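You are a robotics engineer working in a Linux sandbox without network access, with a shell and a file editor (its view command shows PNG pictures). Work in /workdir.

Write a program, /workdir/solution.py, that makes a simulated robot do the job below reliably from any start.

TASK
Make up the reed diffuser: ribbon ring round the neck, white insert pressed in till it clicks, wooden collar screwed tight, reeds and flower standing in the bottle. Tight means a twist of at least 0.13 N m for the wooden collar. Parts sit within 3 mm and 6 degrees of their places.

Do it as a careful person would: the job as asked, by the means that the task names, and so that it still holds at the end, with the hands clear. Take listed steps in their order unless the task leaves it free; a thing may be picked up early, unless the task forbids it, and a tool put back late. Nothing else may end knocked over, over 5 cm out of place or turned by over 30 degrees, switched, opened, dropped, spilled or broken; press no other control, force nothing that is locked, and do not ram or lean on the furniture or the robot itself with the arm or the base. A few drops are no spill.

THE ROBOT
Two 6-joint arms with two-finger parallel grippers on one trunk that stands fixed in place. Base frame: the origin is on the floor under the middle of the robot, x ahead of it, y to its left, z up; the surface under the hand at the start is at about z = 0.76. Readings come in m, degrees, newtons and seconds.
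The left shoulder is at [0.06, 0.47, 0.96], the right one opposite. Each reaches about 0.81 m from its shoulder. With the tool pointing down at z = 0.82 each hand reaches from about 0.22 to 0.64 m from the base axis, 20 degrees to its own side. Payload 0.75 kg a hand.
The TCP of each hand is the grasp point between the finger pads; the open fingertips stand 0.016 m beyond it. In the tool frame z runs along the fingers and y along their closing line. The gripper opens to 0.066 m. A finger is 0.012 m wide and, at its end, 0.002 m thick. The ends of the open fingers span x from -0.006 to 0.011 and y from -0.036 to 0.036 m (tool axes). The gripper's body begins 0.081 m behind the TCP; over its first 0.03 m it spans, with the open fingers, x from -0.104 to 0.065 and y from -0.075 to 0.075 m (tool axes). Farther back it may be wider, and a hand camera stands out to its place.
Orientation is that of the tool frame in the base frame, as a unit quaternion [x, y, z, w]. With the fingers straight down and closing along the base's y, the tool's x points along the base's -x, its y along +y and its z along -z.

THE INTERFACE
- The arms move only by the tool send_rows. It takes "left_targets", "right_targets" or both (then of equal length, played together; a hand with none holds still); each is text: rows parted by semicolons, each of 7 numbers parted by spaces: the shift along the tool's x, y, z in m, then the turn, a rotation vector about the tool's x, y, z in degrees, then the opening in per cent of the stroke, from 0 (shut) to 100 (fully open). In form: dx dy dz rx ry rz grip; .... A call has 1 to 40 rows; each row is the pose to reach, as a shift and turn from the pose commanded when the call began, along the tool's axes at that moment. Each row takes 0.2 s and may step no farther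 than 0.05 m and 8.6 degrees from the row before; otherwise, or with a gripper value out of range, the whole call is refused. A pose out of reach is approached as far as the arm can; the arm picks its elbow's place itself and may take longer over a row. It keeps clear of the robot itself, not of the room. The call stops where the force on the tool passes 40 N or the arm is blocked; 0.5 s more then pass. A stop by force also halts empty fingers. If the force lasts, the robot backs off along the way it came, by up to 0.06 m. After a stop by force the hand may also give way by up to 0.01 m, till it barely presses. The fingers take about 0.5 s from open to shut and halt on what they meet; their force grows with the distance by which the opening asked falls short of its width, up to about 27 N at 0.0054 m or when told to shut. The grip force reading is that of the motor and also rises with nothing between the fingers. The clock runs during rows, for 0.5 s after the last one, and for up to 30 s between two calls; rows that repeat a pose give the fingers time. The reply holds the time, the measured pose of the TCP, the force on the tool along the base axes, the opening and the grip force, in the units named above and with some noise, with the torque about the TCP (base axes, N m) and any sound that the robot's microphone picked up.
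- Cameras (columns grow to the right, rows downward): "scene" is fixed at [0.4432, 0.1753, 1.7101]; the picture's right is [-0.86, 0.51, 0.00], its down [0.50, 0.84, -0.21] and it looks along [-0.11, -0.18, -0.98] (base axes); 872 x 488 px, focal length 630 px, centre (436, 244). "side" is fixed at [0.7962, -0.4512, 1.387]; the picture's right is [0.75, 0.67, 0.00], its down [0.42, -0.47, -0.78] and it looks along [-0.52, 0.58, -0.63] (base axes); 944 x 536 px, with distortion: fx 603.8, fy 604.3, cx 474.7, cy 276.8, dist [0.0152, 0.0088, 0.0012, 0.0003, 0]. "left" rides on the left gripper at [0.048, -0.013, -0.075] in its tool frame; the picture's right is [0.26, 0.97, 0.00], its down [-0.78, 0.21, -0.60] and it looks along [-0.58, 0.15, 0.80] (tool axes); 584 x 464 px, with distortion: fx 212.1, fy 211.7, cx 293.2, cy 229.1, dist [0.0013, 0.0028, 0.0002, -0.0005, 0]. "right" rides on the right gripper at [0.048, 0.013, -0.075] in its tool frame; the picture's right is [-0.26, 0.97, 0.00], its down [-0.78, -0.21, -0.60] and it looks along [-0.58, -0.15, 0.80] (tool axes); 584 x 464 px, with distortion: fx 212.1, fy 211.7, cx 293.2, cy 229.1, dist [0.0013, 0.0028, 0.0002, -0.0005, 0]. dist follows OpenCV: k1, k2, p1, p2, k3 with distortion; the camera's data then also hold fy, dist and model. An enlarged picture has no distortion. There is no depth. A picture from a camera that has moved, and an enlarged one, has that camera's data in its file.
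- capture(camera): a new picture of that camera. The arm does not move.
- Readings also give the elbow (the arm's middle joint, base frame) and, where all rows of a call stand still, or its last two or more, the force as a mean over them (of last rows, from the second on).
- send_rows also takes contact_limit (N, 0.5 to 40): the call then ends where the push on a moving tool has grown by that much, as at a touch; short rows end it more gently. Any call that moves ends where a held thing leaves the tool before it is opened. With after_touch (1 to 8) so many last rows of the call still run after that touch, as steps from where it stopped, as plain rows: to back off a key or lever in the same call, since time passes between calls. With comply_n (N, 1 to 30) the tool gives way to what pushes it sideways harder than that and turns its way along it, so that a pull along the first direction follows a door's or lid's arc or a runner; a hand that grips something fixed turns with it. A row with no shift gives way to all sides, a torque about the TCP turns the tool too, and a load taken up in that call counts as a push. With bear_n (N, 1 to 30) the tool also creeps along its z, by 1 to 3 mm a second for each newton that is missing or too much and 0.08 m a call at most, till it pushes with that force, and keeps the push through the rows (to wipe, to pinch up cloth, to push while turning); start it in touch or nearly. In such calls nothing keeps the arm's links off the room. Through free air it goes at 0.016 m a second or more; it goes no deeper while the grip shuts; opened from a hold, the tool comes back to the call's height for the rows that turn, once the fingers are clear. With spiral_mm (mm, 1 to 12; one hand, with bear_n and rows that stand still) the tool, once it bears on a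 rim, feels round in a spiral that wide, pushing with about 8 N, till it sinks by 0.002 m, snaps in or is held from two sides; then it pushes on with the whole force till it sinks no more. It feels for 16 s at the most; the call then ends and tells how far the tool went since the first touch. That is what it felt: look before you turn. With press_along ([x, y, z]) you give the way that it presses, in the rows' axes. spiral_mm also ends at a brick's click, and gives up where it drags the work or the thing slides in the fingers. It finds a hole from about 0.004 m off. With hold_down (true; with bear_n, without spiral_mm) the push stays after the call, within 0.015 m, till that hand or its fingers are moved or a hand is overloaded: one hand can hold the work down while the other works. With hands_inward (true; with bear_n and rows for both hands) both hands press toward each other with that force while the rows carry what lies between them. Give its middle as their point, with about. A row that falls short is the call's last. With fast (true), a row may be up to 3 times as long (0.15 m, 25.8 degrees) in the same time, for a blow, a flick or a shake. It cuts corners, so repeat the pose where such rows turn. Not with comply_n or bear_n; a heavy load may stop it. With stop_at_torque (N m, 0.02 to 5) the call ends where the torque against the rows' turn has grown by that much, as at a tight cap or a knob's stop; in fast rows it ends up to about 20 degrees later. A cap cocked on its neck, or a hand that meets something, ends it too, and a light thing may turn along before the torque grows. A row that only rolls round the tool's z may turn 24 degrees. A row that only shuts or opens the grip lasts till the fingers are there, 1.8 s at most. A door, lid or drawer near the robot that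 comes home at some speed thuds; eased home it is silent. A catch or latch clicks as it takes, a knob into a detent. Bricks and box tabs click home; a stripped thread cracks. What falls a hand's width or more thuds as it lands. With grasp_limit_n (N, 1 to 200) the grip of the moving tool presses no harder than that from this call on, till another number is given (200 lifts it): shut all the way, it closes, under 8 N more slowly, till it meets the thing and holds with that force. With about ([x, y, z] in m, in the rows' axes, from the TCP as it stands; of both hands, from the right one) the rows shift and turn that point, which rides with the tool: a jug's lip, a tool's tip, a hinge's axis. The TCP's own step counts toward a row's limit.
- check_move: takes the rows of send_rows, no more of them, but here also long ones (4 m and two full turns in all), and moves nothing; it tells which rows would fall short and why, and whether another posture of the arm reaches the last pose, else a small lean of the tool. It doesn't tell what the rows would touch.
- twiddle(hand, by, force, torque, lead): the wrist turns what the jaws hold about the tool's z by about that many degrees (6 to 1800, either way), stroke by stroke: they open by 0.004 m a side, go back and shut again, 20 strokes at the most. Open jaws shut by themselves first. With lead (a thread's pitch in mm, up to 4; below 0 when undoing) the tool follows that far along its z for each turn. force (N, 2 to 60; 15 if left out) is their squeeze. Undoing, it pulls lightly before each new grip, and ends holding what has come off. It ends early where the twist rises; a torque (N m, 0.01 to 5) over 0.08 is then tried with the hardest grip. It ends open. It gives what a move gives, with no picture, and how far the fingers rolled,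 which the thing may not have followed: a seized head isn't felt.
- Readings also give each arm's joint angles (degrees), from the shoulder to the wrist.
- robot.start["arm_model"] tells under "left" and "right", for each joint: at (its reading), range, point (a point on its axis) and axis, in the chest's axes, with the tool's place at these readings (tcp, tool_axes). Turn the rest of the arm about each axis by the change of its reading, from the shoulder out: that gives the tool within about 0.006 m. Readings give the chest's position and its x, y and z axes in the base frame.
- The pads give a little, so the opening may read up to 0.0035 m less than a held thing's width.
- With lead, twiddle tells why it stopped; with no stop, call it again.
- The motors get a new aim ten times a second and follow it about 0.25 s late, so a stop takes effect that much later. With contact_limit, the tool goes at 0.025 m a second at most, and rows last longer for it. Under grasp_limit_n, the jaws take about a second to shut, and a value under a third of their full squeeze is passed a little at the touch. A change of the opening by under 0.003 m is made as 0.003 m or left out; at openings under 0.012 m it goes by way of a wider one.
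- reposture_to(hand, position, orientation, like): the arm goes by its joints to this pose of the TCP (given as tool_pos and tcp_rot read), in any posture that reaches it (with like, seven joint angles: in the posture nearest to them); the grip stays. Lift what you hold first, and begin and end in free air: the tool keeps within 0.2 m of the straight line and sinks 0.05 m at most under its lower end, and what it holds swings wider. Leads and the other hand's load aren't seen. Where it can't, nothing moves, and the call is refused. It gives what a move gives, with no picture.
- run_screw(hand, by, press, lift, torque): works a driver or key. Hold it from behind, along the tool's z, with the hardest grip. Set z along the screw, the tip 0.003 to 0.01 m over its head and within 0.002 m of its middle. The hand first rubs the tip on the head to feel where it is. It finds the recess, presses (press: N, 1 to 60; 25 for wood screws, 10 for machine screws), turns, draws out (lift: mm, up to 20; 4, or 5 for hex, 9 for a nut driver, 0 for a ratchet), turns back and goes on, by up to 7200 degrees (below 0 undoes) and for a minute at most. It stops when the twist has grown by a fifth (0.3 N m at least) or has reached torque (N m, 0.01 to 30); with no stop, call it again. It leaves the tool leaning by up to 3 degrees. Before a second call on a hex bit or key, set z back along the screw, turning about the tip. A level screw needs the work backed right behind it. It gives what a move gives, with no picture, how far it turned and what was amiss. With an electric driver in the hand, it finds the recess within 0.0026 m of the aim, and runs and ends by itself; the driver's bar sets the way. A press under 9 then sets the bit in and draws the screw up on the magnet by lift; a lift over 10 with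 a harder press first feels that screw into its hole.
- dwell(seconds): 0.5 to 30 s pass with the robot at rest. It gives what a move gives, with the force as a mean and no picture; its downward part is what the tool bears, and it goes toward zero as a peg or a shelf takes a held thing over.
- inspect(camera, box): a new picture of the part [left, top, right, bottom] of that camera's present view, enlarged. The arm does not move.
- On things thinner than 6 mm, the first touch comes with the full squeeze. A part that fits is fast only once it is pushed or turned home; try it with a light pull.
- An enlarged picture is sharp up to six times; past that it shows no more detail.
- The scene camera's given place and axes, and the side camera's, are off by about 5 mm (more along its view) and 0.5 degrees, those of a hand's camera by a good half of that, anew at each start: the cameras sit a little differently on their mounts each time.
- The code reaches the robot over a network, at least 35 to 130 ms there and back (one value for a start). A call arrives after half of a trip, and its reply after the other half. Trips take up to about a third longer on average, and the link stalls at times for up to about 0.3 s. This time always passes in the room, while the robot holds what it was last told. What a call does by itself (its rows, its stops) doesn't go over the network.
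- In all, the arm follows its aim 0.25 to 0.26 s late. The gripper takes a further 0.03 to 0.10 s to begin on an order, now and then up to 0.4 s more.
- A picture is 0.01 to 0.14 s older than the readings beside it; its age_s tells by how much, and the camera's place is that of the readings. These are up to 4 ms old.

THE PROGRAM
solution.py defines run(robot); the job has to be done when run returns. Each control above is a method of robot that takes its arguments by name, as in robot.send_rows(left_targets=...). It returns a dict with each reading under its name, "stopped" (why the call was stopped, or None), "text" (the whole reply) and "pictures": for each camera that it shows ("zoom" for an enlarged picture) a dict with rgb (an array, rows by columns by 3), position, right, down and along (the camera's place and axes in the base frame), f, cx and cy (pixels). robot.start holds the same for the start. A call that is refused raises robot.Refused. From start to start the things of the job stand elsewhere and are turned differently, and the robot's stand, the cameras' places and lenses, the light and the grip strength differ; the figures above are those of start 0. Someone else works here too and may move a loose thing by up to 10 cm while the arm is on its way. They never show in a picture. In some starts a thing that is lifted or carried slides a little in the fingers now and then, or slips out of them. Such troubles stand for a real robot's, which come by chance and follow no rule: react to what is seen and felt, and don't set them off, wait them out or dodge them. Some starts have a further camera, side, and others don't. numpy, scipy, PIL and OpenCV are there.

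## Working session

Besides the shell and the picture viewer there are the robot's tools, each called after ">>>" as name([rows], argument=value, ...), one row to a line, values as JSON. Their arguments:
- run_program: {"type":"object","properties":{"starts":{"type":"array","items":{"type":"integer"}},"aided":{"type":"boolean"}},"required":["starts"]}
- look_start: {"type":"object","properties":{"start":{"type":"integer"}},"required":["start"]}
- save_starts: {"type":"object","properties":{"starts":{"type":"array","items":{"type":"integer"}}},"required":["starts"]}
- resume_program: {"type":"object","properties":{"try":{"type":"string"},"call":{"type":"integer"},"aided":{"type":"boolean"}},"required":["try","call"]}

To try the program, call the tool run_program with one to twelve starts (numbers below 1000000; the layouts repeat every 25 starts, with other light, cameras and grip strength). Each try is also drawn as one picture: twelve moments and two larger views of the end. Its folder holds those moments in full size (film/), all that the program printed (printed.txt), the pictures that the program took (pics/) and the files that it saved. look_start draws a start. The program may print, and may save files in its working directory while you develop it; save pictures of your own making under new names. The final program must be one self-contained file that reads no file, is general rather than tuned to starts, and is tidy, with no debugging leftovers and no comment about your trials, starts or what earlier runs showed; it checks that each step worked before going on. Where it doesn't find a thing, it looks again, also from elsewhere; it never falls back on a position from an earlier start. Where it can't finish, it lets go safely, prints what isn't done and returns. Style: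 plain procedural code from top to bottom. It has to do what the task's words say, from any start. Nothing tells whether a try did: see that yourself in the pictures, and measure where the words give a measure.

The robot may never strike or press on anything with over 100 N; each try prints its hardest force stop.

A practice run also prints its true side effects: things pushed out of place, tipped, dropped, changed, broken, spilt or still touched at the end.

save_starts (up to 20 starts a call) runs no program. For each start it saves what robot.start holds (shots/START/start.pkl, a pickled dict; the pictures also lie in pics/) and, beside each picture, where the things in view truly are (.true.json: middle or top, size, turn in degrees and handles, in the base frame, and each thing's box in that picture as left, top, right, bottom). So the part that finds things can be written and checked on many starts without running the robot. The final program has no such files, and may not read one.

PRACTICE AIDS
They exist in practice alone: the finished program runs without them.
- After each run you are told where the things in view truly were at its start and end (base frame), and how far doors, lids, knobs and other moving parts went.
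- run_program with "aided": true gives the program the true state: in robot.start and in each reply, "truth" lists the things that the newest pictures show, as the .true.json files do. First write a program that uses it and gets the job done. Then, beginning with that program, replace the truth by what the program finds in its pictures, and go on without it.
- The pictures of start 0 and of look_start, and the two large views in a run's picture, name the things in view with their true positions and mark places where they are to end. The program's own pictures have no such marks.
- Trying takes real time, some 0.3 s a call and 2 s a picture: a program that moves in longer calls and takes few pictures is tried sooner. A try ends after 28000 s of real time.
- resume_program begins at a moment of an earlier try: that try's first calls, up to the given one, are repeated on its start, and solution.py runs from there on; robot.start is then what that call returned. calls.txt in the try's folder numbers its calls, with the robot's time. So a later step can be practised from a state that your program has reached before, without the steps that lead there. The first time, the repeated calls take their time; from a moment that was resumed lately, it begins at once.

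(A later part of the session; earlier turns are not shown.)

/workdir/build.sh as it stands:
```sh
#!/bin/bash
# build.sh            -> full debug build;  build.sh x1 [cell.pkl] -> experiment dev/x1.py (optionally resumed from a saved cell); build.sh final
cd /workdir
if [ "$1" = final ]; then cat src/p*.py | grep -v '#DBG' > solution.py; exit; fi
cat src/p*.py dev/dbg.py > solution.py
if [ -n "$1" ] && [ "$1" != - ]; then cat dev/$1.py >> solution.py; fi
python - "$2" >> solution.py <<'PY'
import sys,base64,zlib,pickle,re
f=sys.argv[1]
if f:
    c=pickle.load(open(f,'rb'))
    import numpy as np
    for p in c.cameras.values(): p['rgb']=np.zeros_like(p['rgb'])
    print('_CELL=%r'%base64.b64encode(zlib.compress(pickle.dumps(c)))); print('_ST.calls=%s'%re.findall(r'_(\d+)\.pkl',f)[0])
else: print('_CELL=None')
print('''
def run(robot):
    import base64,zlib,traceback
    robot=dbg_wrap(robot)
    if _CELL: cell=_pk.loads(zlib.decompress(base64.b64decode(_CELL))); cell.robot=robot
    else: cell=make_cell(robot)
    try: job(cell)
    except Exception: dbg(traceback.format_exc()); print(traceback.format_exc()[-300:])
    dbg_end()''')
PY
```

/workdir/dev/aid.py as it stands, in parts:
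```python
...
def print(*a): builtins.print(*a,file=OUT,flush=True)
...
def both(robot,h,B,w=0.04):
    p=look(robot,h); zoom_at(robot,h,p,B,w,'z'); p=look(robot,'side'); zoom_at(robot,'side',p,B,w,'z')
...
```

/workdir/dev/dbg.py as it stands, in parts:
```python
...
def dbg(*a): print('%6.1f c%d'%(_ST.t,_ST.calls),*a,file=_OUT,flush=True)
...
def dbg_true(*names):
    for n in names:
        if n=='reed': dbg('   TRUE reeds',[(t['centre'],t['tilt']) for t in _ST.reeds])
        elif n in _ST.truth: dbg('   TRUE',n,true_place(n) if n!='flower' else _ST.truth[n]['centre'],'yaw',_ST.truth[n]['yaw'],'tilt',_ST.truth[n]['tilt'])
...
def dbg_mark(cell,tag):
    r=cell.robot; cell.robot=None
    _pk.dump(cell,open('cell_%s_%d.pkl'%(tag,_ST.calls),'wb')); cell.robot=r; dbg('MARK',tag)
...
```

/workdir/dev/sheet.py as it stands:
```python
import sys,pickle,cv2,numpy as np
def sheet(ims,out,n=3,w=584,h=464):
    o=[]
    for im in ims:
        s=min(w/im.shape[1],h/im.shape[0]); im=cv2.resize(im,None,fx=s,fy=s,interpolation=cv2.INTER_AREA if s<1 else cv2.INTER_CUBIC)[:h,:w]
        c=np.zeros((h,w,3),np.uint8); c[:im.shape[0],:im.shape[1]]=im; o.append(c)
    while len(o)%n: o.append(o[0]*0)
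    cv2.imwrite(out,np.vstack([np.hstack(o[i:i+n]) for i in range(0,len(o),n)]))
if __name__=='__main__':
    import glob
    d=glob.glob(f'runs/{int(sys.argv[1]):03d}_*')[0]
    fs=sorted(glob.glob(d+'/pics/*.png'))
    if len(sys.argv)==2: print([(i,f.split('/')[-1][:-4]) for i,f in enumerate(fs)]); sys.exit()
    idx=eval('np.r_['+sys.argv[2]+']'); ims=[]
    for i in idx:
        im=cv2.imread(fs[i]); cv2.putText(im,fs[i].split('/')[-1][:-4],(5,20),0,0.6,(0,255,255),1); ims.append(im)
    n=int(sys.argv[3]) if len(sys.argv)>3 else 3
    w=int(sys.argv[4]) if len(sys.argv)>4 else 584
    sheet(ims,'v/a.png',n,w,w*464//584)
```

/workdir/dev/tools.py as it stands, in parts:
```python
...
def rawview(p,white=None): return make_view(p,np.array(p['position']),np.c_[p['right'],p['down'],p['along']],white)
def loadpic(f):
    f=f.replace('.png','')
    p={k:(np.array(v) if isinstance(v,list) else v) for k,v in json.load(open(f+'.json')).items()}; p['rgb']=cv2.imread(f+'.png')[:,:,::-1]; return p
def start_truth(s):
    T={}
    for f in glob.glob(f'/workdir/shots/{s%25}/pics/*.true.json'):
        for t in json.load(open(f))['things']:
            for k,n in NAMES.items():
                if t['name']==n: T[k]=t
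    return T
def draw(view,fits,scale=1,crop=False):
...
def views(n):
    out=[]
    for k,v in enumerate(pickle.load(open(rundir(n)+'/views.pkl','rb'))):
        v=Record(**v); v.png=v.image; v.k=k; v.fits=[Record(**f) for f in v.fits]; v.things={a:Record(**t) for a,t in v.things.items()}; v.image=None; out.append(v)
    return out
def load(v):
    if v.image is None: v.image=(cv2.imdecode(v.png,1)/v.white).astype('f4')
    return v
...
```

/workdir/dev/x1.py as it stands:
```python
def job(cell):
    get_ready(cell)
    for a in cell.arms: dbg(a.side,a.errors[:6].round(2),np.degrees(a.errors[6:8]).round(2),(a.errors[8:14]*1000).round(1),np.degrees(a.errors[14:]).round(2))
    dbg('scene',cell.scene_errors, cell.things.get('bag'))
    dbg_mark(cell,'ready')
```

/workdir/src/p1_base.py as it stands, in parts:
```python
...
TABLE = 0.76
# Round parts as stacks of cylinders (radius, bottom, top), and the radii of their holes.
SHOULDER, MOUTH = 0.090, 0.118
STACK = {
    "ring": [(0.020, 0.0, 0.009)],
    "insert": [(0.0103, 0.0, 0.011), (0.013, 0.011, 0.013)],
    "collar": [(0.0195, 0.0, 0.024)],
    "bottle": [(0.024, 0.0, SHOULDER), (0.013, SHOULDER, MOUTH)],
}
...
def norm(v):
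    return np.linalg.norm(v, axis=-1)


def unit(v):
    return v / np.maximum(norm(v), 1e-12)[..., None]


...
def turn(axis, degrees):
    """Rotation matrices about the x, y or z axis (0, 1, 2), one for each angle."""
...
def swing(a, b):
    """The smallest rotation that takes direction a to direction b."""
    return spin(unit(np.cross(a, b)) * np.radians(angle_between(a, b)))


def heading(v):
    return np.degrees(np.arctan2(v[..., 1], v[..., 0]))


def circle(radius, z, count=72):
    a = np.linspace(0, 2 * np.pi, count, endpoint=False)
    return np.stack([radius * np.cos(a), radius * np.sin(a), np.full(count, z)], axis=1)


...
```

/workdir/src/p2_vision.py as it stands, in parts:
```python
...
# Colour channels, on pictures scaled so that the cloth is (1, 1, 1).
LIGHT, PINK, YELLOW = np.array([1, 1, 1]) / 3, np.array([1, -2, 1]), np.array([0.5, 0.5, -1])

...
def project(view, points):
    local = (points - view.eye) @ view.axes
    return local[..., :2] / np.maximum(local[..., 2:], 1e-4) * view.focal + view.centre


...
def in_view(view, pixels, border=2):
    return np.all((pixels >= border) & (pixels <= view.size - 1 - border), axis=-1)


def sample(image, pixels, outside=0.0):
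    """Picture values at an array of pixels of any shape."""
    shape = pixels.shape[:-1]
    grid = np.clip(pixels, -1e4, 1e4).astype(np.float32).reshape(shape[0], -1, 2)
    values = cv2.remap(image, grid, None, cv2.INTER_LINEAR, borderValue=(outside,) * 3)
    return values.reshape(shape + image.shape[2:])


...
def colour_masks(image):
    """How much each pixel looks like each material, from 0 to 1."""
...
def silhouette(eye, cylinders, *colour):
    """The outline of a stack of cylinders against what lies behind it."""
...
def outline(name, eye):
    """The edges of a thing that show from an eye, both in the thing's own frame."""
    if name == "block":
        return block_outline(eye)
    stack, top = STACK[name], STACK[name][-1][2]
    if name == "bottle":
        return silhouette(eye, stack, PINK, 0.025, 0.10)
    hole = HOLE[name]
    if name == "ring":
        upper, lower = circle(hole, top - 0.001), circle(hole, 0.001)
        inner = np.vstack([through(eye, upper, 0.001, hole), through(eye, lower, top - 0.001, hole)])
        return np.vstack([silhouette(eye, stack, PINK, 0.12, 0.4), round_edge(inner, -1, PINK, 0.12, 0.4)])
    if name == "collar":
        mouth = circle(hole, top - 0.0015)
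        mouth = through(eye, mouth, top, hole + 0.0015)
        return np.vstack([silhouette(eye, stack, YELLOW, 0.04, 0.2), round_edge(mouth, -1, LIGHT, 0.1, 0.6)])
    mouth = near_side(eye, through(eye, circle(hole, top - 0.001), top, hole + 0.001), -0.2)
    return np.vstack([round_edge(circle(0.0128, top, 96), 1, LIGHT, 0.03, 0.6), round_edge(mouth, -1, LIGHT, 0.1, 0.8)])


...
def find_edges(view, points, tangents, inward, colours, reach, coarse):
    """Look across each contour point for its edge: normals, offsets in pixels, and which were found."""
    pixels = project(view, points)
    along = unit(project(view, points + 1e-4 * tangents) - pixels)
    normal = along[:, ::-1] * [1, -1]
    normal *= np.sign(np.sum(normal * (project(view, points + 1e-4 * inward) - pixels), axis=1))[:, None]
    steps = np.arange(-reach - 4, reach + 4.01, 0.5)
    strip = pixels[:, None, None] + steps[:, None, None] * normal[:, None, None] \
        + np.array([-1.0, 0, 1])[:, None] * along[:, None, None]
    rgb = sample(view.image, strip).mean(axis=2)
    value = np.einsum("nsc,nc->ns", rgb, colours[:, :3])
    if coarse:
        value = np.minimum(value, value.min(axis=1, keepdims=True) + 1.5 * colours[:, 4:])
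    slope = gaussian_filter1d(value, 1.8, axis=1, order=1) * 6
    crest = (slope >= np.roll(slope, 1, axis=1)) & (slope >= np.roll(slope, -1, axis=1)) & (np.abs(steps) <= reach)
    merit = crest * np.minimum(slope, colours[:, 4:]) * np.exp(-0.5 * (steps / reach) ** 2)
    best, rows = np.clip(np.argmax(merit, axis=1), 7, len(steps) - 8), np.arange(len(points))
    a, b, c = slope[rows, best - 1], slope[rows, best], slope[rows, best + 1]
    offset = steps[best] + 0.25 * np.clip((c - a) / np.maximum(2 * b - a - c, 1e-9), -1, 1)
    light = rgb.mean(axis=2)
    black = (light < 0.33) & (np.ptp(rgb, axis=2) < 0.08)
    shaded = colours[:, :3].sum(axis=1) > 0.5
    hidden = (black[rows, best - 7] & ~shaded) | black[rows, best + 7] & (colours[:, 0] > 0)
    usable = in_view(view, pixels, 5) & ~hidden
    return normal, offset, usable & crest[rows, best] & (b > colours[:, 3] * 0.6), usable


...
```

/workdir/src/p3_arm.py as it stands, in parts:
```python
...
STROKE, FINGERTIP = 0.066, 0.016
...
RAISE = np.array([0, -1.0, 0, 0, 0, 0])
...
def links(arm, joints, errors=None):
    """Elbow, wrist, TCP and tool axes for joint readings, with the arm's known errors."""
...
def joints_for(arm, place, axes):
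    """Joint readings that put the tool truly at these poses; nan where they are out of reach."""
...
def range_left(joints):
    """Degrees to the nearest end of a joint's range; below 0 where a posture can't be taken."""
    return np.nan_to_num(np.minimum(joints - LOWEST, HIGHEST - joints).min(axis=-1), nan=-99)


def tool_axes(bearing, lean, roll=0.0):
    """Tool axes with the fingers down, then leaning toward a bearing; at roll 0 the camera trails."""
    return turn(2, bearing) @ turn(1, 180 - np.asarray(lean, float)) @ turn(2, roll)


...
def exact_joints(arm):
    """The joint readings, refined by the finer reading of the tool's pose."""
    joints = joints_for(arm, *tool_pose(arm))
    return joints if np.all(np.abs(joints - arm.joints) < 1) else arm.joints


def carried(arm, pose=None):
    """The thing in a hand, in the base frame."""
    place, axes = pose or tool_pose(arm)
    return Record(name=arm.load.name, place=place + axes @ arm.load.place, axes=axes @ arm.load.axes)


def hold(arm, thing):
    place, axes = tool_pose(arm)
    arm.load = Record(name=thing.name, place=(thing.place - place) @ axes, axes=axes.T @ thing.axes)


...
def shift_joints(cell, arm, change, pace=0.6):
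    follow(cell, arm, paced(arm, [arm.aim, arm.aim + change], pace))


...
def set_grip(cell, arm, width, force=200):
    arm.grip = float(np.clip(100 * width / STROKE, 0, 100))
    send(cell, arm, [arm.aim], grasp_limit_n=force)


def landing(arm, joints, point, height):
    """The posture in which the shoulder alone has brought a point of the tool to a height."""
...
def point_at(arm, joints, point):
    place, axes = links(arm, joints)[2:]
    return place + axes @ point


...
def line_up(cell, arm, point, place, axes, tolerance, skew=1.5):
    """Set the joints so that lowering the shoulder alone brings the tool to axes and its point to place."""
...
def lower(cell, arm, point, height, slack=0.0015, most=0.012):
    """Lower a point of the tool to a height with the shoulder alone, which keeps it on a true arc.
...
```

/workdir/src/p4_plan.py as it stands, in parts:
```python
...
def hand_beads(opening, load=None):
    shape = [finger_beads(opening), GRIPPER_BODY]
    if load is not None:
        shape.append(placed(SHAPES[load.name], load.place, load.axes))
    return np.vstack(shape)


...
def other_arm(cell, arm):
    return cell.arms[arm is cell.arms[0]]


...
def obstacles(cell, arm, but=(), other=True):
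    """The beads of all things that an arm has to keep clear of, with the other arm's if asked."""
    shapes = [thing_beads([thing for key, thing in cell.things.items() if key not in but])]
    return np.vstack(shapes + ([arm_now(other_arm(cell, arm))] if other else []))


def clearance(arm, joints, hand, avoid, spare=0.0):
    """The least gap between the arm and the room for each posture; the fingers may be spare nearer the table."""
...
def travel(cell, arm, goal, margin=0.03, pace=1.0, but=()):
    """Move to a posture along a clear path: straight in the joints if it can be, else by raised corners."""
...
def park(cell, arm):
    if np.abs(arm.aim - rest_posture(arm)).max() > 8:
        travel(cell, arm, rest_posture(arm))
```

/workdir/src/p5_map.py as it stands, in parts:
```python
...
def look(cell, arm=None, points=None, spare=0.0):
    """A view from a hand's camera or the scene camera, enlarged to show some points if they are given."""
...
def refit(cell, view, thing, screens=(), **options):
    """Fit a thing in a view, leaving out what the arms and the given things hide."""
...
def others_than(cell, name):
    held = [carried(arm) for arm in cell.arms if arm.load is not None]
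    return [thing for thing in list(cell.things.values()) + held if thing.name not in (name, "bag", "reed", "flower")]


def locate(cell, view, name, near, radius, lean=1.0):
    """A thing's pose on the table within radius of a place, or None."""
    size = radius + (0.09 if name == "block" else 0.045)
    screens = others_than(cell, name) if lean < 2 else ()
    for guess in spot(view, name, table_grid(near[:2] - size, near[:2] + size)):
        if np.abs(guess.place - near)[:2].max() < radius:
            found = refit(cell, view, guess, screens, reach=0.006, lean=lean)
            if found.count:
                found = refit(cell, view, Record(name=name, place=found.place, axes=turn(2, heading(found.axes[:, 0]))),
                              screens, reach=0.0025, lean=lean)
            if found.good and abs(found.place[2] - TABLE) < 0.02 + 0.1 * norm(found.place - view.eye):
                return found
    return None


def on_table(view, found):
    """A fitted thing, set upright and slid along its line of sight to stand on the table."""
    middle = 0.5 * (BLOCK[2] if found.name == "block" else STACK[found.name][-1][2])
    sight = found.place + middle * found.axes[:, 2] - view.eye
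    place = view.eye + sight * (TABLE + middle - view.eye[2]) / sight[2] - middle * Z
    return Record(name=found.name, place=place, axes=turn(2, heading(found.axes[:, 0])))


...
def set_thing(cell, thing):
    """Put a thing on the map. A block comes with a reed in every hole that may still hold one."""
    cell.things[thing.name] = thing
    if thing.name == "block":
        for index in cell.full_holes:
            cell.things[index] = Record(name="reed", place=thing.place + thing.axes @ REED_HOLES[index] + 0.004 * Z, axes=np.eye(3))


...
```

```bash
cd /workdir && cat dev/m2.py; cat > /tmp/a.py <<'E'
exec(open('/workdir/dev/tools.py').read())
V=views(17); ims=[]
for k in (4,6,8,10):
    v=load(V[k]); b=v.things['bottle']; p=b.place+[0.0002,0.0011,-0.0003]
    side=unit(np.cross(Z,v.eye-p))
    s,z=np.meshgrid(np.arange(-.03,.03,.000125),np.arange(.1,-.02,-.000125))
    im=sample(v.image,project(v,p+s[...,None]*side+z[...,None]*Z))
    im=np.clip((im[...,::-1]-0.3)*300,0,255).astype('u1').copy()
    d=norm((v.eye-p)[:2]); r=0.024/np.sqrt(1-(0.024/d)**2)
    for x in(-r,r):
        for zz in range(0,960,20): cv2.circle(im,(int(round((x+.03)/.000125)),zz),1,(0,255,0),-1)
    ims.append(im)
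cv2.imwrite('v/a.png',np.hstack(ims))
E
python /tmp/a.py
```

```text
exec(open('/workdir/dev/tools.py').read())
V=views(17); ims=[]
B=np.array([0.439,0.083,TABLE])
def section(v,B,r=0.028,z0=0.078,z1=0.124,s=16):
    d=unit((B-v.eye)*[1,1,0]); u=np.cross(d,Z)
    a,z=np.meshgrid(np.arange(-r,r,0.001/s),np.arange(z1,z0,-0.001/s))
    im=sample(v.image,project(v,B+a[...,None]*u+z[...,None]*Z))
    im=np.ascontiguousarray(np.clip(im[:,:,::-1]*170,0,255).astype('u1'))
    for k in range(-int(r*1000),int(r*1000)+1):
        for m in range(int(z0*1000),int(z1*1000)+1):
            if k%2==0 and m%2==0: cv2.circle(im,(int(round((k+r*1000)*s)),int(round((z1*1000-m)*s))),1,(0,255,255) if k%10==0 or m%10==0 else (255,128,0),-1)
    for m in range(int(z0*1000),int(z1*1000)+1):
        if m%10==0: cv2.putText(im,str(m),(2,int((z1*1000-m)*s)),0,0.5,(0,255,255),1)
    return im
if __name__=='__main__':
    for k in (11,9): v=load(V[k]); print(v.eye-B); ims.append(section(v,B))
    cv2.imwrite('v/a.png',np.hstack(ims))
```

View /workdir/v/a.png

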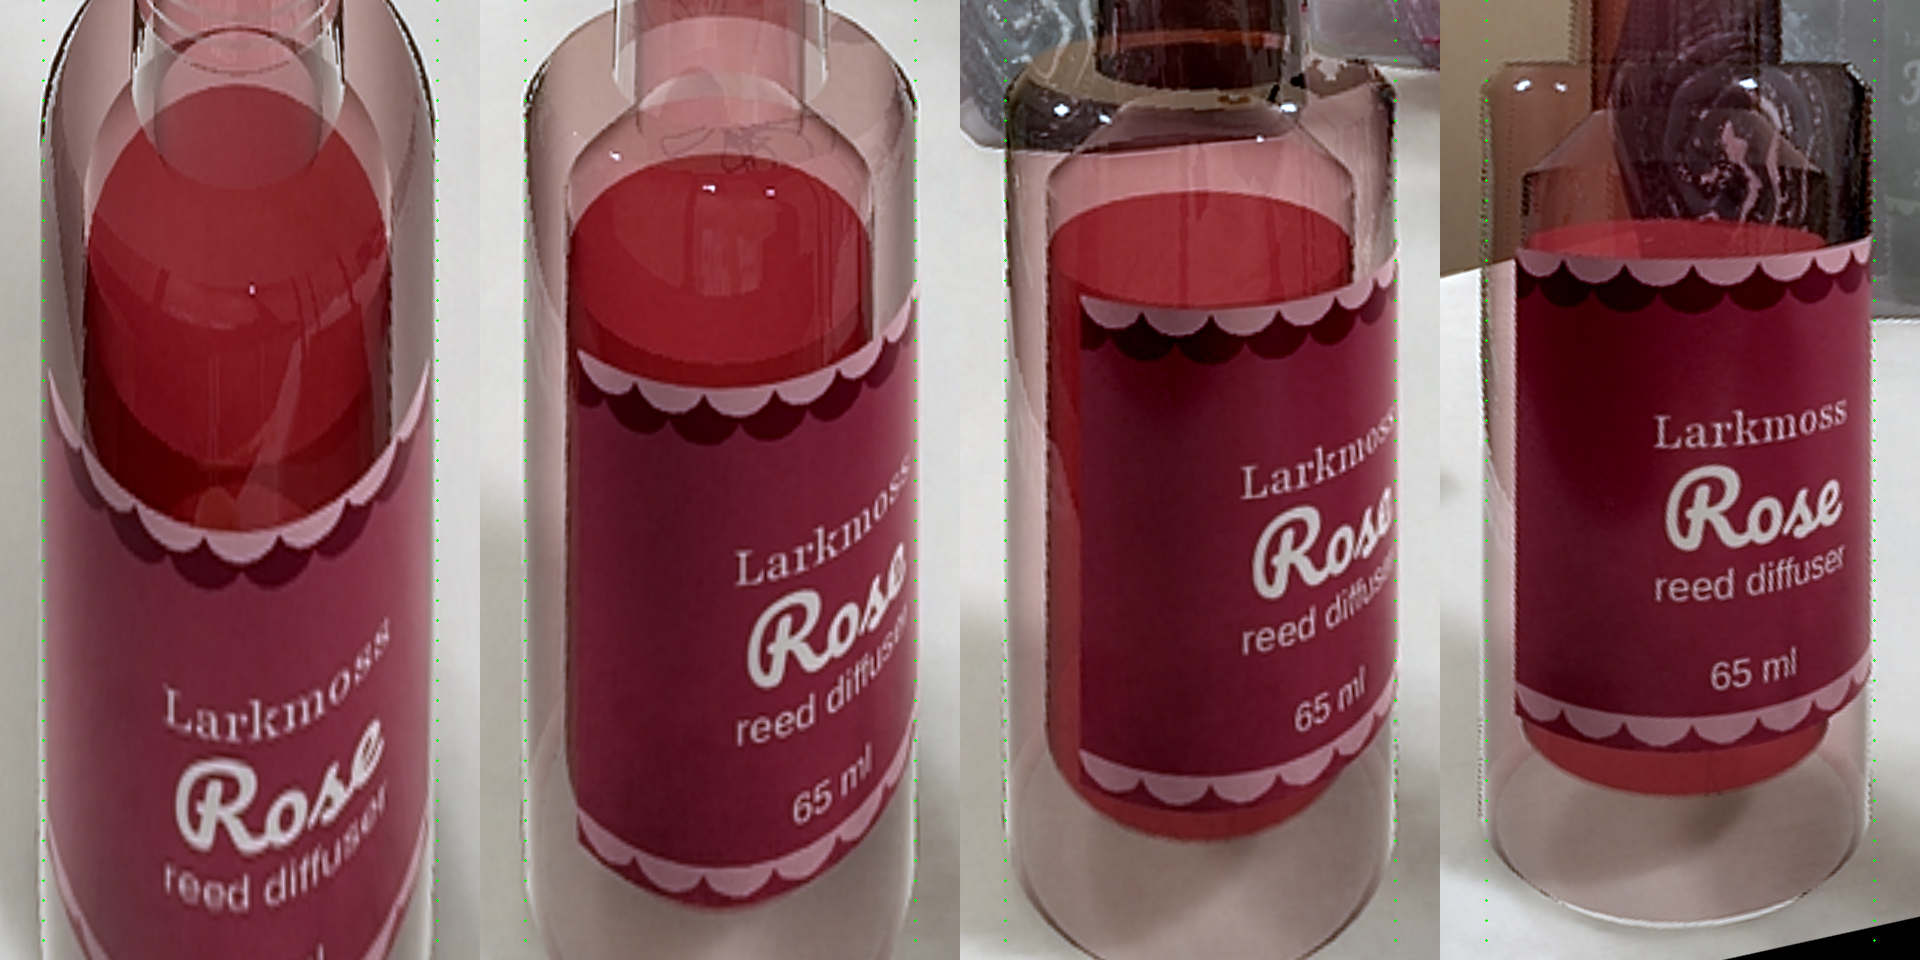

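```bash
cd /workdir && python - <<'E'
import re
def sub(f,a,b,n=1):
    s=open(f).read(); assert s.count(a)>=1,(f,a); open(f,'w').write(s.replace(a,b) if n==0 else s.replace(a,b,n))
sub('src/p1_base.py','SHOULDER, MOUTH = 0.090, 0.118','SHOULDER, MOUTH = 0.092, 0.118')
sub('src/p1_base.py','"bottle": [(0.024, 0.0, SHOULDER), (0.013, SHOULDER, MOUTH)],','"bottle": [(0.0236, 0.001, 0.045), (0.024, 0.045, 0.089), (0.0215, 0.089, SHOULDER), (0.0128, SHOULDER, MOUTH)],')
sub('src/p2_vision.py','LIGHT, PINK, YELLOW = np.array([1, 1, 1]) / 3, np.array([1, -2, 1]), np.array([0.5, 0.5, -1])','LIGHT, GREEN, PINK, YELLOW = np.array([[1 / 3, 1 / 3, 1 / 3], [0, 1, 0], [1, -2, 1], [0.5, 0.5, -1]])')
sub('src/p2_vision.py','''        return silhouette(eye, stack, PINK, 0.025, 0.10)
''','''        edges = silhouette(eye, stack, -GREEN, 0.025, 0.10)
        return edges[(edges[:, 2] < SHOULDER + 1e-4) | (edges[:, 2] > MOUTH - 1e-4)]
''')
sub('src/p2_vision.py','''    shaded = colours[:, :3].sum(axis=1) > 0.5
    hidden = (black[rows, best - 7] & ~shaded) | black[rows, best + 7] & (colours[:, 0] > 0)
''','''    brighter = colours[:, :3].sum(axis=1)
    hidden = np.where(brighter < -0.5, light[rows, best - 7] < 0.45,
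                      black[rows, best - 7] & (brighter < 0.5) | black[rows, best + 7] & (colours[:, 0] > 0))
''')
E
cat > dev/ed.py <<'E'
def sub(f,a,b,n=1):
    f='/workdir/'+f if '/' in f else __import__('glob').glob('/workdir/src/'+f+'*')[0]
    s=open(f).read(); assert s.count(a)>=1,(f,a); assert n==0 or s.count(a)==1,('many',a); open(f,'w').write(s.replace(a,b))
E
cat dev/t1.py; cat > dev/t2.py <<'E'
exec(open('/workdir/dev/tools.py').read())
def dbg_fit(*a): pass
cell=Record(things={},arms=[])
ims=[]
for s in range(20):
    T=start_truth(s); b=np.array(T['bottle']['centre'])-0.059*Z; out=[]
    for cam in ('scene','left','right'):
        v=rawview(loadpic(f'/workdir/shots/{s}/pics/000_{cam}.png')); v.screens=np.zeros((0,4))
        if not in_view(v,project(v,b),15): out.append(' '*28); continue
        f=locate(cell,v,'bottle',b,0.06,lean=3)
        out.append('%-28s'%('none' if f is None else '%.2f %s'%(f.match,np.round((f.place-b)*1000))))
    print(s,*out)
E
python dev/t2.py
```

```text
for s in range(20):
    st=pickle.load(open(f'shots/{s}/start.pkl','rb')); note(st)
    for h in SIDE:
        m=st['arm_model'][h]; q=np.delete(m['at'],2); p,R=fk(h,q)
        print(s,h,(p-np.array(m['tcp'])-st['chest position'])*1000,(p-pose(h)[0])*1000,Rot.from_matrix(R.T@pose(h)[1]).as_rotvec(degrees=True).round(2), abs(ik(h,p,R)-q).max().round(6), S[h+'_tcp_rot'])
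0 0.85 [-10.  -8.   3.]        0.89 [-19. -12.  -5.]        0.84 [ 3. 14.  1.]          
1 0.92 [-11.   2. -31.]                                     0.70 [ -1.  -5. -23.]       
2 0.90 [ 1.  3. -5.]           0.60 [-16.   6. -18.]        none                        
3 0.84 [-5. -3.  2.]           0.56 [ 7. 14. -6.]           none                        
4 0.80 [  5.  -6. -22.]        0.51 [-16.  13.  12.]        none                        
5 0.79 [ -1.  -0. -18.]        0.73 [ 4.  0. -4.]           0.68 [-7. 35. 20.]          
6 0.89 [ -7.   5. -28.]        0.94 [-29.  -1. -10.]        0.83 [-15.   8.  23.]       
7 0.82 [  3.  -7. -28.]        0.81 [14. -2.  1.]           0.73 [ 9.  3. -7.]          
8 0.73 [ -0.  -6. -19.]        0.73 [-9.  7.  0.]           0.74 [  6. -22. -14.]       
9 0.80 [ 3. -2. 12.]           0.65 [-11. -11.  17.]        0.76 [21.  3. -8.]          
10 0.72 [ -0.  -4. -11.]        none                         none                        
11 0.76 [  1.   0. -16.]        0.51 [-21.   6.   6.]        0.69 [-2.  0. -7.]          
12 0.75 [ -6. -11. -11.]        0.76 [ 5. -3.  1.]           0.66 [-16.   6.  -3.]       
13 0.70 [  4. -10. -23.]        0.78 [ 13.  10. -11.]        0.84 [  6. -19. -15.]       
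14 0.75 [-2. -7. -6.]           none                         0.59 [-22. -32.  11.]       
15 0.81 [ 2.  4. -2.]           0.86 [  5. -12. -16.]        0.76 [  7. -15.  -3.]       
16 0.86 [14. -6. -9.]           0.53 [-10. -13.  14.]        0.93 [-15.  11.  -0.]       
17 0.87 [ 5. -2.  8.]           0.82 [-6.  1.  7.]           0.58 [  1.  10. -10.]       
18 0.93 [ 15.  -4. -18.]        none                         0.89 [17.  1. -5.]          
19 0.79 [ -3.  16. -18.]        none                         0.90 [-20.  -5.  -2.]       
```

```bash
cd /workdir && cat > dev/t2.py <<'E'
exec(open('/workdir/dev/tools.py').read())
def dbg_fit(*a): pass
cell=Record(things={},arms=[])
G0=GREEN.copy()
for name,ch in (('green',G0),('pink',-PINK),('mix',G0-0.5*PINK),('mix2',G0-0.2*PINK)):
  GREEN=ch; res={'scene':[], 'hand':[]}; fails=[]
  for s in range(20):
    T=start_truth(s); b=np.array(T['bottle']['centre'])-0.059*Z; out=[]
    for cam in ('scene','left','right'):
        v=rawview(loadpic(f'/workdir/shots/{s}/pics/000_{cam}.png')); v.screens=np.zeros((0,4))
        if not in_view(v,project(v,b),15): continue
        f=locate(cell,v,'bottle',b,0.06,lean=3)
        if f is None: fails.append((s,cam[0])); continue
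        res['scene' if cam=='scene' else 'hand'].append((f.match,100*(norm(f.place+.06*Z-v.eye)/norm(b+.06*Z-v.eye)-1)))
  print(name,{k:(np.mean(r,0).round(2),np.std(r,0).round(2)) for k,r in res.items()},fails)
E
python dev/t2.py; cat > /tmp/a.py <<'E'
exec(open('/workdir/dev/tools.py').read())
ims=[]
for s,cam in ((2,'right'),(3,'right'),(4,'right'),(10,'left'),(10,'right'),(14,'left'),(18,'left'),(19,'left')):
    T=start_truth(s); b=np.array(T['bottle']['centre'])
    v=rawview(loadpic(f'/workdir/shots/{s}/pics/000_{cam}.png')); p=project(v,b).astype(int)
    im=draw(v,[]); im=cv2.copyMakeBorder(im,70,70,70,70,0); ims.append(cv2.resize(im[p[1]:p[1]+140,p[0]:p[0]+140],(420,420),interpolation=cv2.INTER_CUBIC))
sheet(ims,'v/a.png',4,400,400)
E
python /tmp/a.py
```

```text
green {'scene': (array([0.81, 1.25]), array([0.07, 1.21])), 'hand': (array([0.74, 0.35]), array([0.12, 3.08]))} [(2, 'r'), (3, 'r'), (4, 'r'), (10, 'l'), (10, 'r'), (14, 'l'), (18, 'l'), (19, 'l')]
pink {'scene': (array([0.6, 1.2]), array([0.08, 1.3 ])), 'hand': (array([0.66, 5.22]), array([0.09, 5.63]))} [(0, 's'), (1, 's'), (2, 'r'), (3, 'r'), (4, 'r'), (5, 'r'), (6, 's'), (8, 's'), (10, 'l'), (10, 'r'), (11, 's'), (11, 'l'), (14, 'r'), (15, 's'), (15, 'l'), (17, 's'), (18, 's'), (18, 'l'), (19, 's'), (19, 'l')]
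mix {'scene': (array([0.82, 1.26]), array([0.07, 1.35])), 'hand': (array([0.75, 0.1 ]), array([0.12, 3.51]))} [(2, 'r'), (3, 'r'), (4, 'l'), (4, 'r'), (10, 'l'), (10, 'r'), (18, 'l'), (19, 'l')]
mix2 {'scene': (array([0.82, 1.29]), array([0.07, 1.27])), 'hand': (array([0.75, 0.07]), array([0.12, 3.39]))} [(2, 'r'), (3, 'r'), (4, 'l'), (4, 'r'), (10, 'l'), (10, 'r'), (17, 'r'), (18, 'l'), (19, 'l')]
```

View /workdir/v/a.png

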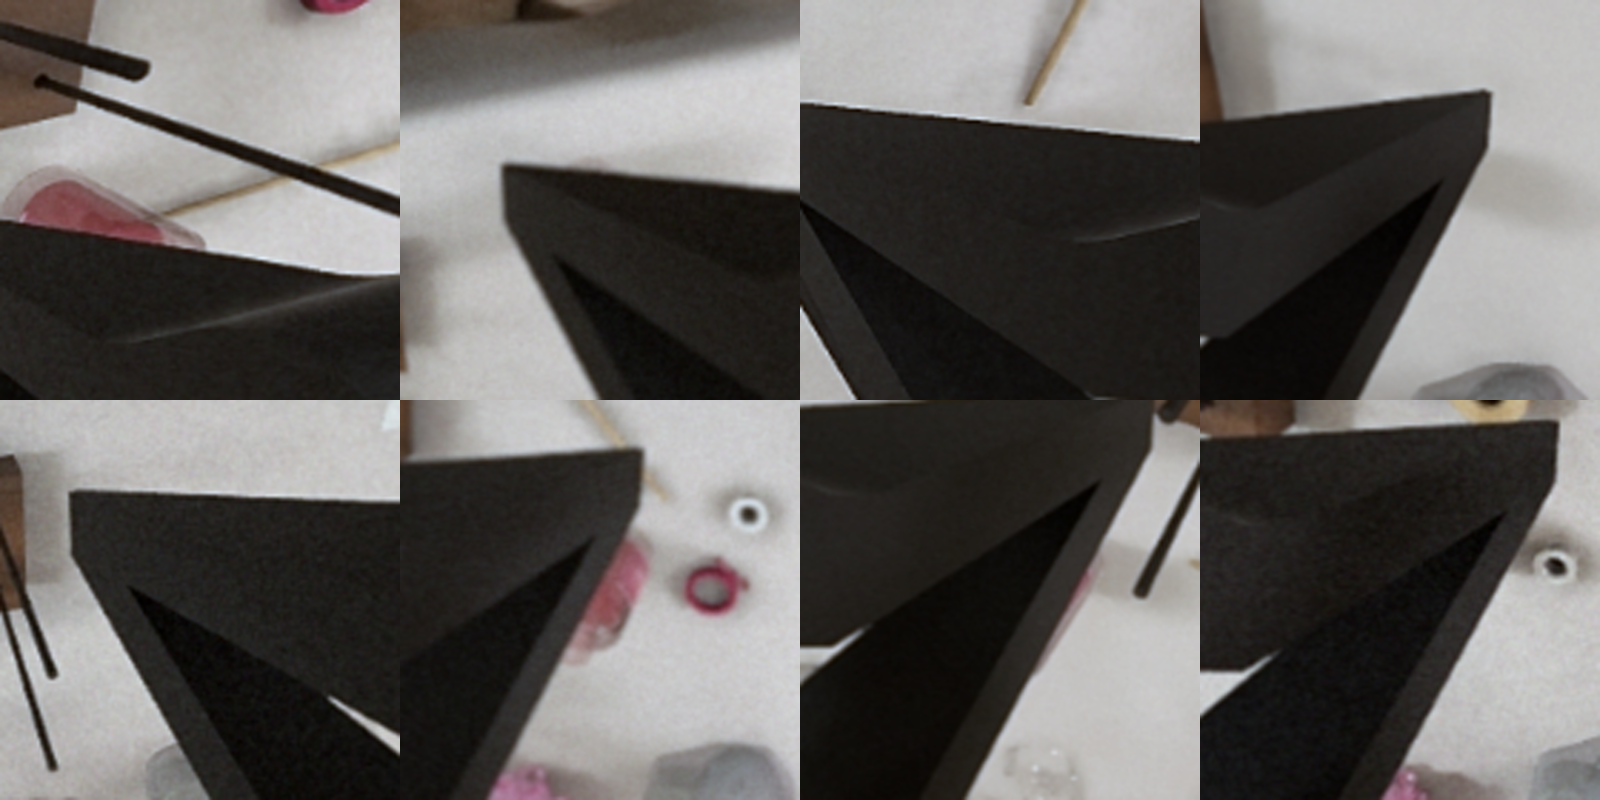

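```bash
cd /workdir && cat > src/p6_parts.py <<'E'


# ---------------------------------------------------------------- taking and setting down the round parts

# How each part is held: its width, the grip force, the height on it where the pads' middle line
# crosses its axis, and the height of the fingers' lowest corner.
GRASP = {"ring": Record(width=0.040, force=12, height=0.007, floor=0.002),
         "insert": Record(width=0.026, force=200, height=0.012, floor=0.005),
         "collar": Record(width=0.039, force=200, height=0.016, floor=0.006),
         "bottle": Record(width=0.026, force=200, height=0.111, floor=0.103)}
BEARINGS = np.arange(0, 360, 15.0)


def grip_point(name, lean):
    """The point of the tool that goes to a part's axis."""
    grasp, lean = GRASP[name], np.radians(lean)
    return (FINGERTIP - (grasp.height - grasp.floor - 0.006 * np.sin(lean)) / np.cos(lean)) * Z


def raised(arm, joints, height):
    """The posture in which the shoulder alone has lifted the TCP by a height."""
    return landing(arm, joints, 0 * Z, links(arm, joints)[2][2] + height)


def merits(cell, arm, point, place, axes, hand, but=(), spare=0.03):
    """For each way to turn the tool: the posture that has its point at place, and from 0 to 1 how well it suits."""
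    joints = joints_for(arm, place - axes @ point, axes)
    merit = np.minimum(range_left(joints) / 6, range_left(joints + 10 * RAISE) / 2)
    avoid = obstacles(cell, arm, but, other=False)
    for rise in (0, 3, 6, 9):
        able = merit > 0
        gap = clearance(arm, joints[able] + rise * RAISE, hand, avoid, spare)
        merit[able] = np.minimum(merit[able], (gap - 0.002) / 0.016)
    return joints, np.minimum(merit, 1)


def awkwardness(joints):
    return 0.0015 * np.abs(joints[..., 3]) + 0.0005 * np.abs(joints[..., 5])


def best_pose(cell, arm, point, place, axes, hand, but=(), allowed=True):
    joints, merit = merits(cell, arm, point, place, axes, hand, but)
    score = np.where((merit > 0) & allowed, 1 + merit - awkwardness(joints), -9)
    best = np.argmax(score)
    return Record(arm=arm, point=point, axes=axes[best], joints=joints[best], score=score[best])


def plan_carry(cell, name, goal, but=()):
    """The best hand and lean to take a part and to hold it over a goal; None if no hand can do both."""
    thing, grasp, plans = cell.things[name], GRASP[name], []
    hand = hand_beads(min(grasp.width + 0.022, STROKE))
    for lean in (0, 10, 20, 30, 40, 50):
        axes, point = tool_axes(BEARINGS, lean), grip_point(name, lean)
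        beside_bow = np.abs(axes[:, :, 1] @ thing.axes[:, 1]) < 0.55 if name == "ring" else True
        for arm in cell.arms:
            plan = best_pose(cell, arm, point, thing.place + grasp.height * Z, axes, hand, (name,), beside_bow)
            if plan.score > 0:
                plan.score = min(plan.score, best_pose(cell, arm, point, goal + grasp.height * Z, axes, hand, (name,) + but).score)
                plan.score -= 0.008 * lean
                plans.append(plan)
    plans = [plan for plan in plans if plan.score > 0]
    return max(plans, key=lambda plan: plan.score, default=None)


def go_over(cell, arm, joints, height):
    """Bring a hand to stand some height over a posture, with the other arm out of the way."""
    park(cell, other_arm(cell, arm))
    travel(cell, arm, raised(arm, joints, height))


def look_at_part(cell, arm, name):
    """Measure a part on the table with a hand's camera; gives how far it is from where it was thought to be."""
    thing = cell.things[name]
    top = STACK[name][-1][2] * Z
    for spare, radius in ((0.04, 0.012), (0.5, 0.12)):
        view = look(cell, arm, thing.place + [0 * top, top], spare)
        found = locate(cell, view, name, thing.place, radius)
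        if found:
            set_thing(cell, on_table(view, found))
            return norm(cell.things[name].place - thing.place)
    raise RuntimeError(f"the {name} isn't where it was")


def holding(arm):
    width = GRASP[arm.load.name].width
    return width - 0.006 < arm.opening < width + 0.004


def take(cell, name, plan):
    """Grasp a part that stands on the table, and lift it."""
    arm, grasp = plan.arm, GRASP[name]
    set_grip(cell, arm, grasp.width + 0.022)
    go_over(cell, arm, plan.joints, 0.06)
    if look_at_part(cell, arm, name) > 0.01:
        raise RuntimeError(f"the {name} has been moved")
    for height in (0.03, 0):
        place = cell.things[name].place + grasp.height * Z
        line_up(cell, arm, plan.point, place, plan.axes, 0.0012)
        if not lower(cell, arm, plan.point, place[2] + height, 0.004 if height else 0.0012):
            raise RuntimeError(f"the hand doesn't get down to the {name}")
        if not height:
            break
        if look_at_part(cell, arm, name) > 0.005:
            raise RuntimeError(f"the {name} has been moved")
    dbg("   at grasp", (point_at(arm, exact_joints(arm), plan.point) - place) * 1000, place)  #DBG
    set_grip(cell, arm, 0, grasp.force)
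    hold(arm, cell.things.pop(name))
    arm.load.place[1] -= (arm.load.place + grasp.height * arm.load.axes[:, 2])[1]
    dbg("   opening", arm.opening)  #DBG
    if not holding(arm):
        raise RuntimeError(f"the hand missed the {name}")
    lift(cell, arm, 0.05)


def lift(cell, arm, height):
    joints = exact_joints(arm)
    shift_joints(cell, arm, raised(arm, joints, height + 0.015) - joints, 0.6)


def measure_load(cell, arm, view=None):
    """See how a hand holds its part."""
    thing = carried(arm)
    view = view or look(cell, arm, thing.place + [0 * Z, STACK[thing.name][-1][2] * thing.axes[:, 2]], 0.03)
    found = refit(cell, view, thing, reach=0.003, slack=(0.004,) * 3, lean=8.0)
    if found.count:
        found = refit(cell, view, found, reach=0.001, slack=(0.002,) * 3, lean=4.0)
    dbg("   load", found.match, (found.place - thing.place) * 1000, found.axes[:2, 2] * 57.3)  #DBG
    if not holding(arm) or not found.good:
        raise RuntimeError(f"the {thing.name} has slipped in the fingers")
    hold(arm, found)


def measure_bottle(cell, arm):
    """Measure the bottle closely, from a hand that is over it."""
    bottle = cell.things["bottle"]
    view = look(cell, arm, bottle.place + [0.06 * Z, (MOUTH + 0.01) * Z], 0.03)
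    screens = others_than(cell, "bottle")
    found = refit(cell, view, bottle, screens, reach=0.003, slack=(0.004, 0.004, 0.002), lean=0.3)
    if found.count:
        found = refit(cell, view, found, screens, reach=0.001, slack=(0.002, 0.002, 0.001), lean=0.2)
    dbg("   bottle", found.match, (found.place + MOUTH * found.axes[:, 2] - bottle.place - MOUTH * Z) * 1000, found.axes[:2, 2] * 57.3)  #DBG
    if not found.good:
        raise RuntimeError("the bottle isn't where it was")
    return view, found.place + MOUTH * found.axes[:, 2]


def upright(arm):
    """The ways to turn a tool so that its load stands upright."""
    level = swing(arm.load.axes[:, 2], -Z)
    return turn(2, BEARINGS) @ turn(1, 180) @ level


def over_neck(cell, arm, tolerance):
    """Bring the part in a hand just over the bottle's mouth, lined up with it. Gives the mouth's place."""
    name = arm.load.name
    mouth = cell.things["bottle"].place + MOUTH * Z
    plan = best_pose(cell, arm, arm.load.place, mouth, upright(arm), hand_beads(STROKE), ("bottle", "ring", "insert"))
    if plan.score < 0:
        raise RuntimeError(f"the hand can't hold the {name} over the bottle")
    go_over(cell, arm, plan.joints, 0.055)
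    look_at_part(cell, arm, "bottle")
    for height in (0.025, 0.008, None):
        view, mouth = measure_bottle(cell, arm)
        measure_load(cell, arm)
        axes = swing(plan.axes @ arm.load.axes[:, 2], Z) @ plan.axes
        line_up(cell, arm, arm.load.place, mouth, axes, 0.001 if height else tolerance)
        if height:
            lower(cell, arm, arm.load.place, mouth[2] + height, 0.003)
    return mouth


def release(cell, arm, width):
    set_grip(cell, arm, width)
    cell.things[arm.load.name], arm.load = carried(arm), None
E
cat > dev/x3.py <<'E'
def job(cell):
    goal=cell.things['bottle'].place+MOUTH*Z
    plan=plan_carry(cell,'ring',goal,('bottle',)); arm=plan.arm
    dbg('plan',arm.side,plan.joints,plan.score,plan.axes[:,2])
    dbg_true('ring')
    take(cell,'ring',plan); measure_load(cell,arm); dbg_true('ring'); dbg(carried(arm).place)
    mouth=over_neck(cell,arm,0.0006); dbg_true('ring','bottle'); dbg(carried(arm).place,mouth)
    dbg(lower(cell,arm,arm.load.place,mouth[2]-0.016))
    release(cell,arm,0.06); lift(cell,arm,0.06); look(cell,arm,mouth,0.04); dbg_true('ring','bottle')
    cell.things['ring'].place=cell.things['bottle'].place+SHOULDER*Z
    dbg_mark(cell,'ring')
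    plan=plan_carry(cell,'insert',goal,('bottle','ring')); arm=plan.arm
    dbg('plan',arm.side,plan.joints,plan.score,plan.axes[:,2]); dbg_true('insert')
    take(cell,'insert',plan); measure_load(cell,arm); dbg_true('insert'); dbg(carried(arm).place)
    dbg_mark(cell,'held')
    mouth=over_neck(cell,arm,0.0003); dbg_true('insert','bottle'); dbg(carried(arm).place,mouth)
    dbg_mark(cell,'over')
    dbg(lower(cell,arm,arm.load.place,mouth[2]-0.004)); dbg(carried(arm).place,mouth)
    measure_bottle(cell,arm); measure_load(cell,arm); dbg_true('insert','bottle'); dbg(carried(arm).place,mouth)
    release(cell,arm,0.04); lift(cell,arm,0.03); look(cell,arm,mouth,0.03); dbg_true('insert','bottle')
    dbg_mark(cell,'in')
E
python - <<'E'
exec(open('/workdir/dev/ed.py').read())
sub('p5','''            if found.good and abs(found.place[2] - TABLE) < 0.02 + 0.1 * norm(found.place - view.eye):
                return found
''','''            if found.good and abs(found.place[2] - TABLE) < 0.02 + 0.1 * norm(found.place - view.eye):
                return face_bow(view, found) if name == "ring" else found
''')
sub('p5','''def locate(cell''','''def face_bow(view, ring):
    """Turn a fitted ring so that its bow lies on its -y side."""
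    around = np.array([circle(radius, 0.0045) for radius in (0.0235, 0.025, 0.0265)])
    ribbon = colour_masks(sample(view.image, project(view, ring.place + around @ ring.axes.T))).ribbon
    ring.axes = ring.axes @ turn(2, heading(np.sum(around * ribbon[..., None], axis=(0, 1))) + 90)
    return ring


def locate(cell''')
E
./build.sh x3 runs/016_start0/cell_ready_43.pkl
```

```text
(no output)
```

>>> resume_program(try="016_start0", call=43, aided=true)

```text
start 0: the program ran to its end; ended at 154 s after 60 calls; force stops 0; side effects: rd insert is still touched; picture: runs/018_start0/film.png
truly, at the start (base frame, m): diffuser bottle middle [0.439, 0.083, 0.819], turned -46.0 degrees; ribbon ring middle [0.516, -0.139, 0.764], turned -17.0 degrees; reed middle [0.389, -0.047, 0.859], turned -90.0 degrees; reed middle [0.389, -0.123, 0.859], turned -90.0 degrees; reed middle [0.441, -0.047, 0.859], turned -90.0 degrees; wood flower middle [0.302, -0.114, 0.765], turned 39.0 degrees; neck insert middle [0.497, 0.21, 0.766], turned -7.0 degrees; wooden collar middle [0.338, 0.009, 0.772], turned 29.0 degrees; reed block middle [0.415, -0.085, 0.777], turned -90.0 degrees; 25 dollar hang tag middle [0.338, 0.287, 0.76], turned 177.0 degrees; 35 dollar hang tag middle [0.395, 0.287, 0.76], turned 180.0 degrees; 50 dollar hang tag middle [0.452, 0.287, 0.76], turned -177.0 degrees; fern gift bow middle [0.703, 0.191, 0.986], turned -88.0 degrees; fern gift bag front handle middle [0.721, 0.195, 1.003], turned -88.0 degrees; fern gift bag back handle middle [0.767, 0.2, 1.009], turned -90.0 degrees; bottle cap middle [0.744, 0.234, 0.914], turned -83.0 degrees
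truly, at the end (base frame, m): diffuser bottle middle [0.439, 0.083, 0.819], turned -46.0 degrees; ribbon ring middle [0.437, 0.081, 0.856], turned -47.0 degrees; reed middle [0.389, -0.047, 0.859], turned -90.0 degrees; reed middle [0.389, -0.123, 0.859], turned -90.0 degrees; reed middle [0.441, -0.047, 0.859], turned -90.0 degrees; wood flower middle [0.302, -0.114, 0.765], turned 39.0 degrees; neck insert middle [0.511, 0.202, 0.816], turned -7.0 degrees; wooden collar middle [0.338, 0.009, 0.772], turned 29.0 degrees; 50 dollar hang tag middle [0.452, 0.287, 0.76], turned -177.0 degrees; 35 dollar hang tag middle [0.395, 0.287, 0.76], turned 180.0 degrees; packed bath pouf middle [0.696, 0.217, 0.815], turned -86.0 degrees; 25 dollar hang tag middle [0.338, 0.287, 0.76], turned 177.0 degrees; fern gift bag middle [0.736, 0.201, 0.861]; shower gel bottle middle [0.744, 0.234, 0.837], turned -83.0 degrees; body mist bottle middle [0.75, 0.159, 0.855], turned -85.0 degrees; bottle cap middle [0.744, 0.234, 0.914], turned -83.0 degrees
plan); measure_load(cell,arm); dbg_true('insert'); dbg(carried(arm).place)
                              ~~~~~~~~~~~~^^^^^^^^^^
  File "solution.py", line 1162, in measure_load
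    raise RuntimeError(f"the {thing.name} has slipped in the fingers")
RuntimeError: the insert has slipped in the fingers
```

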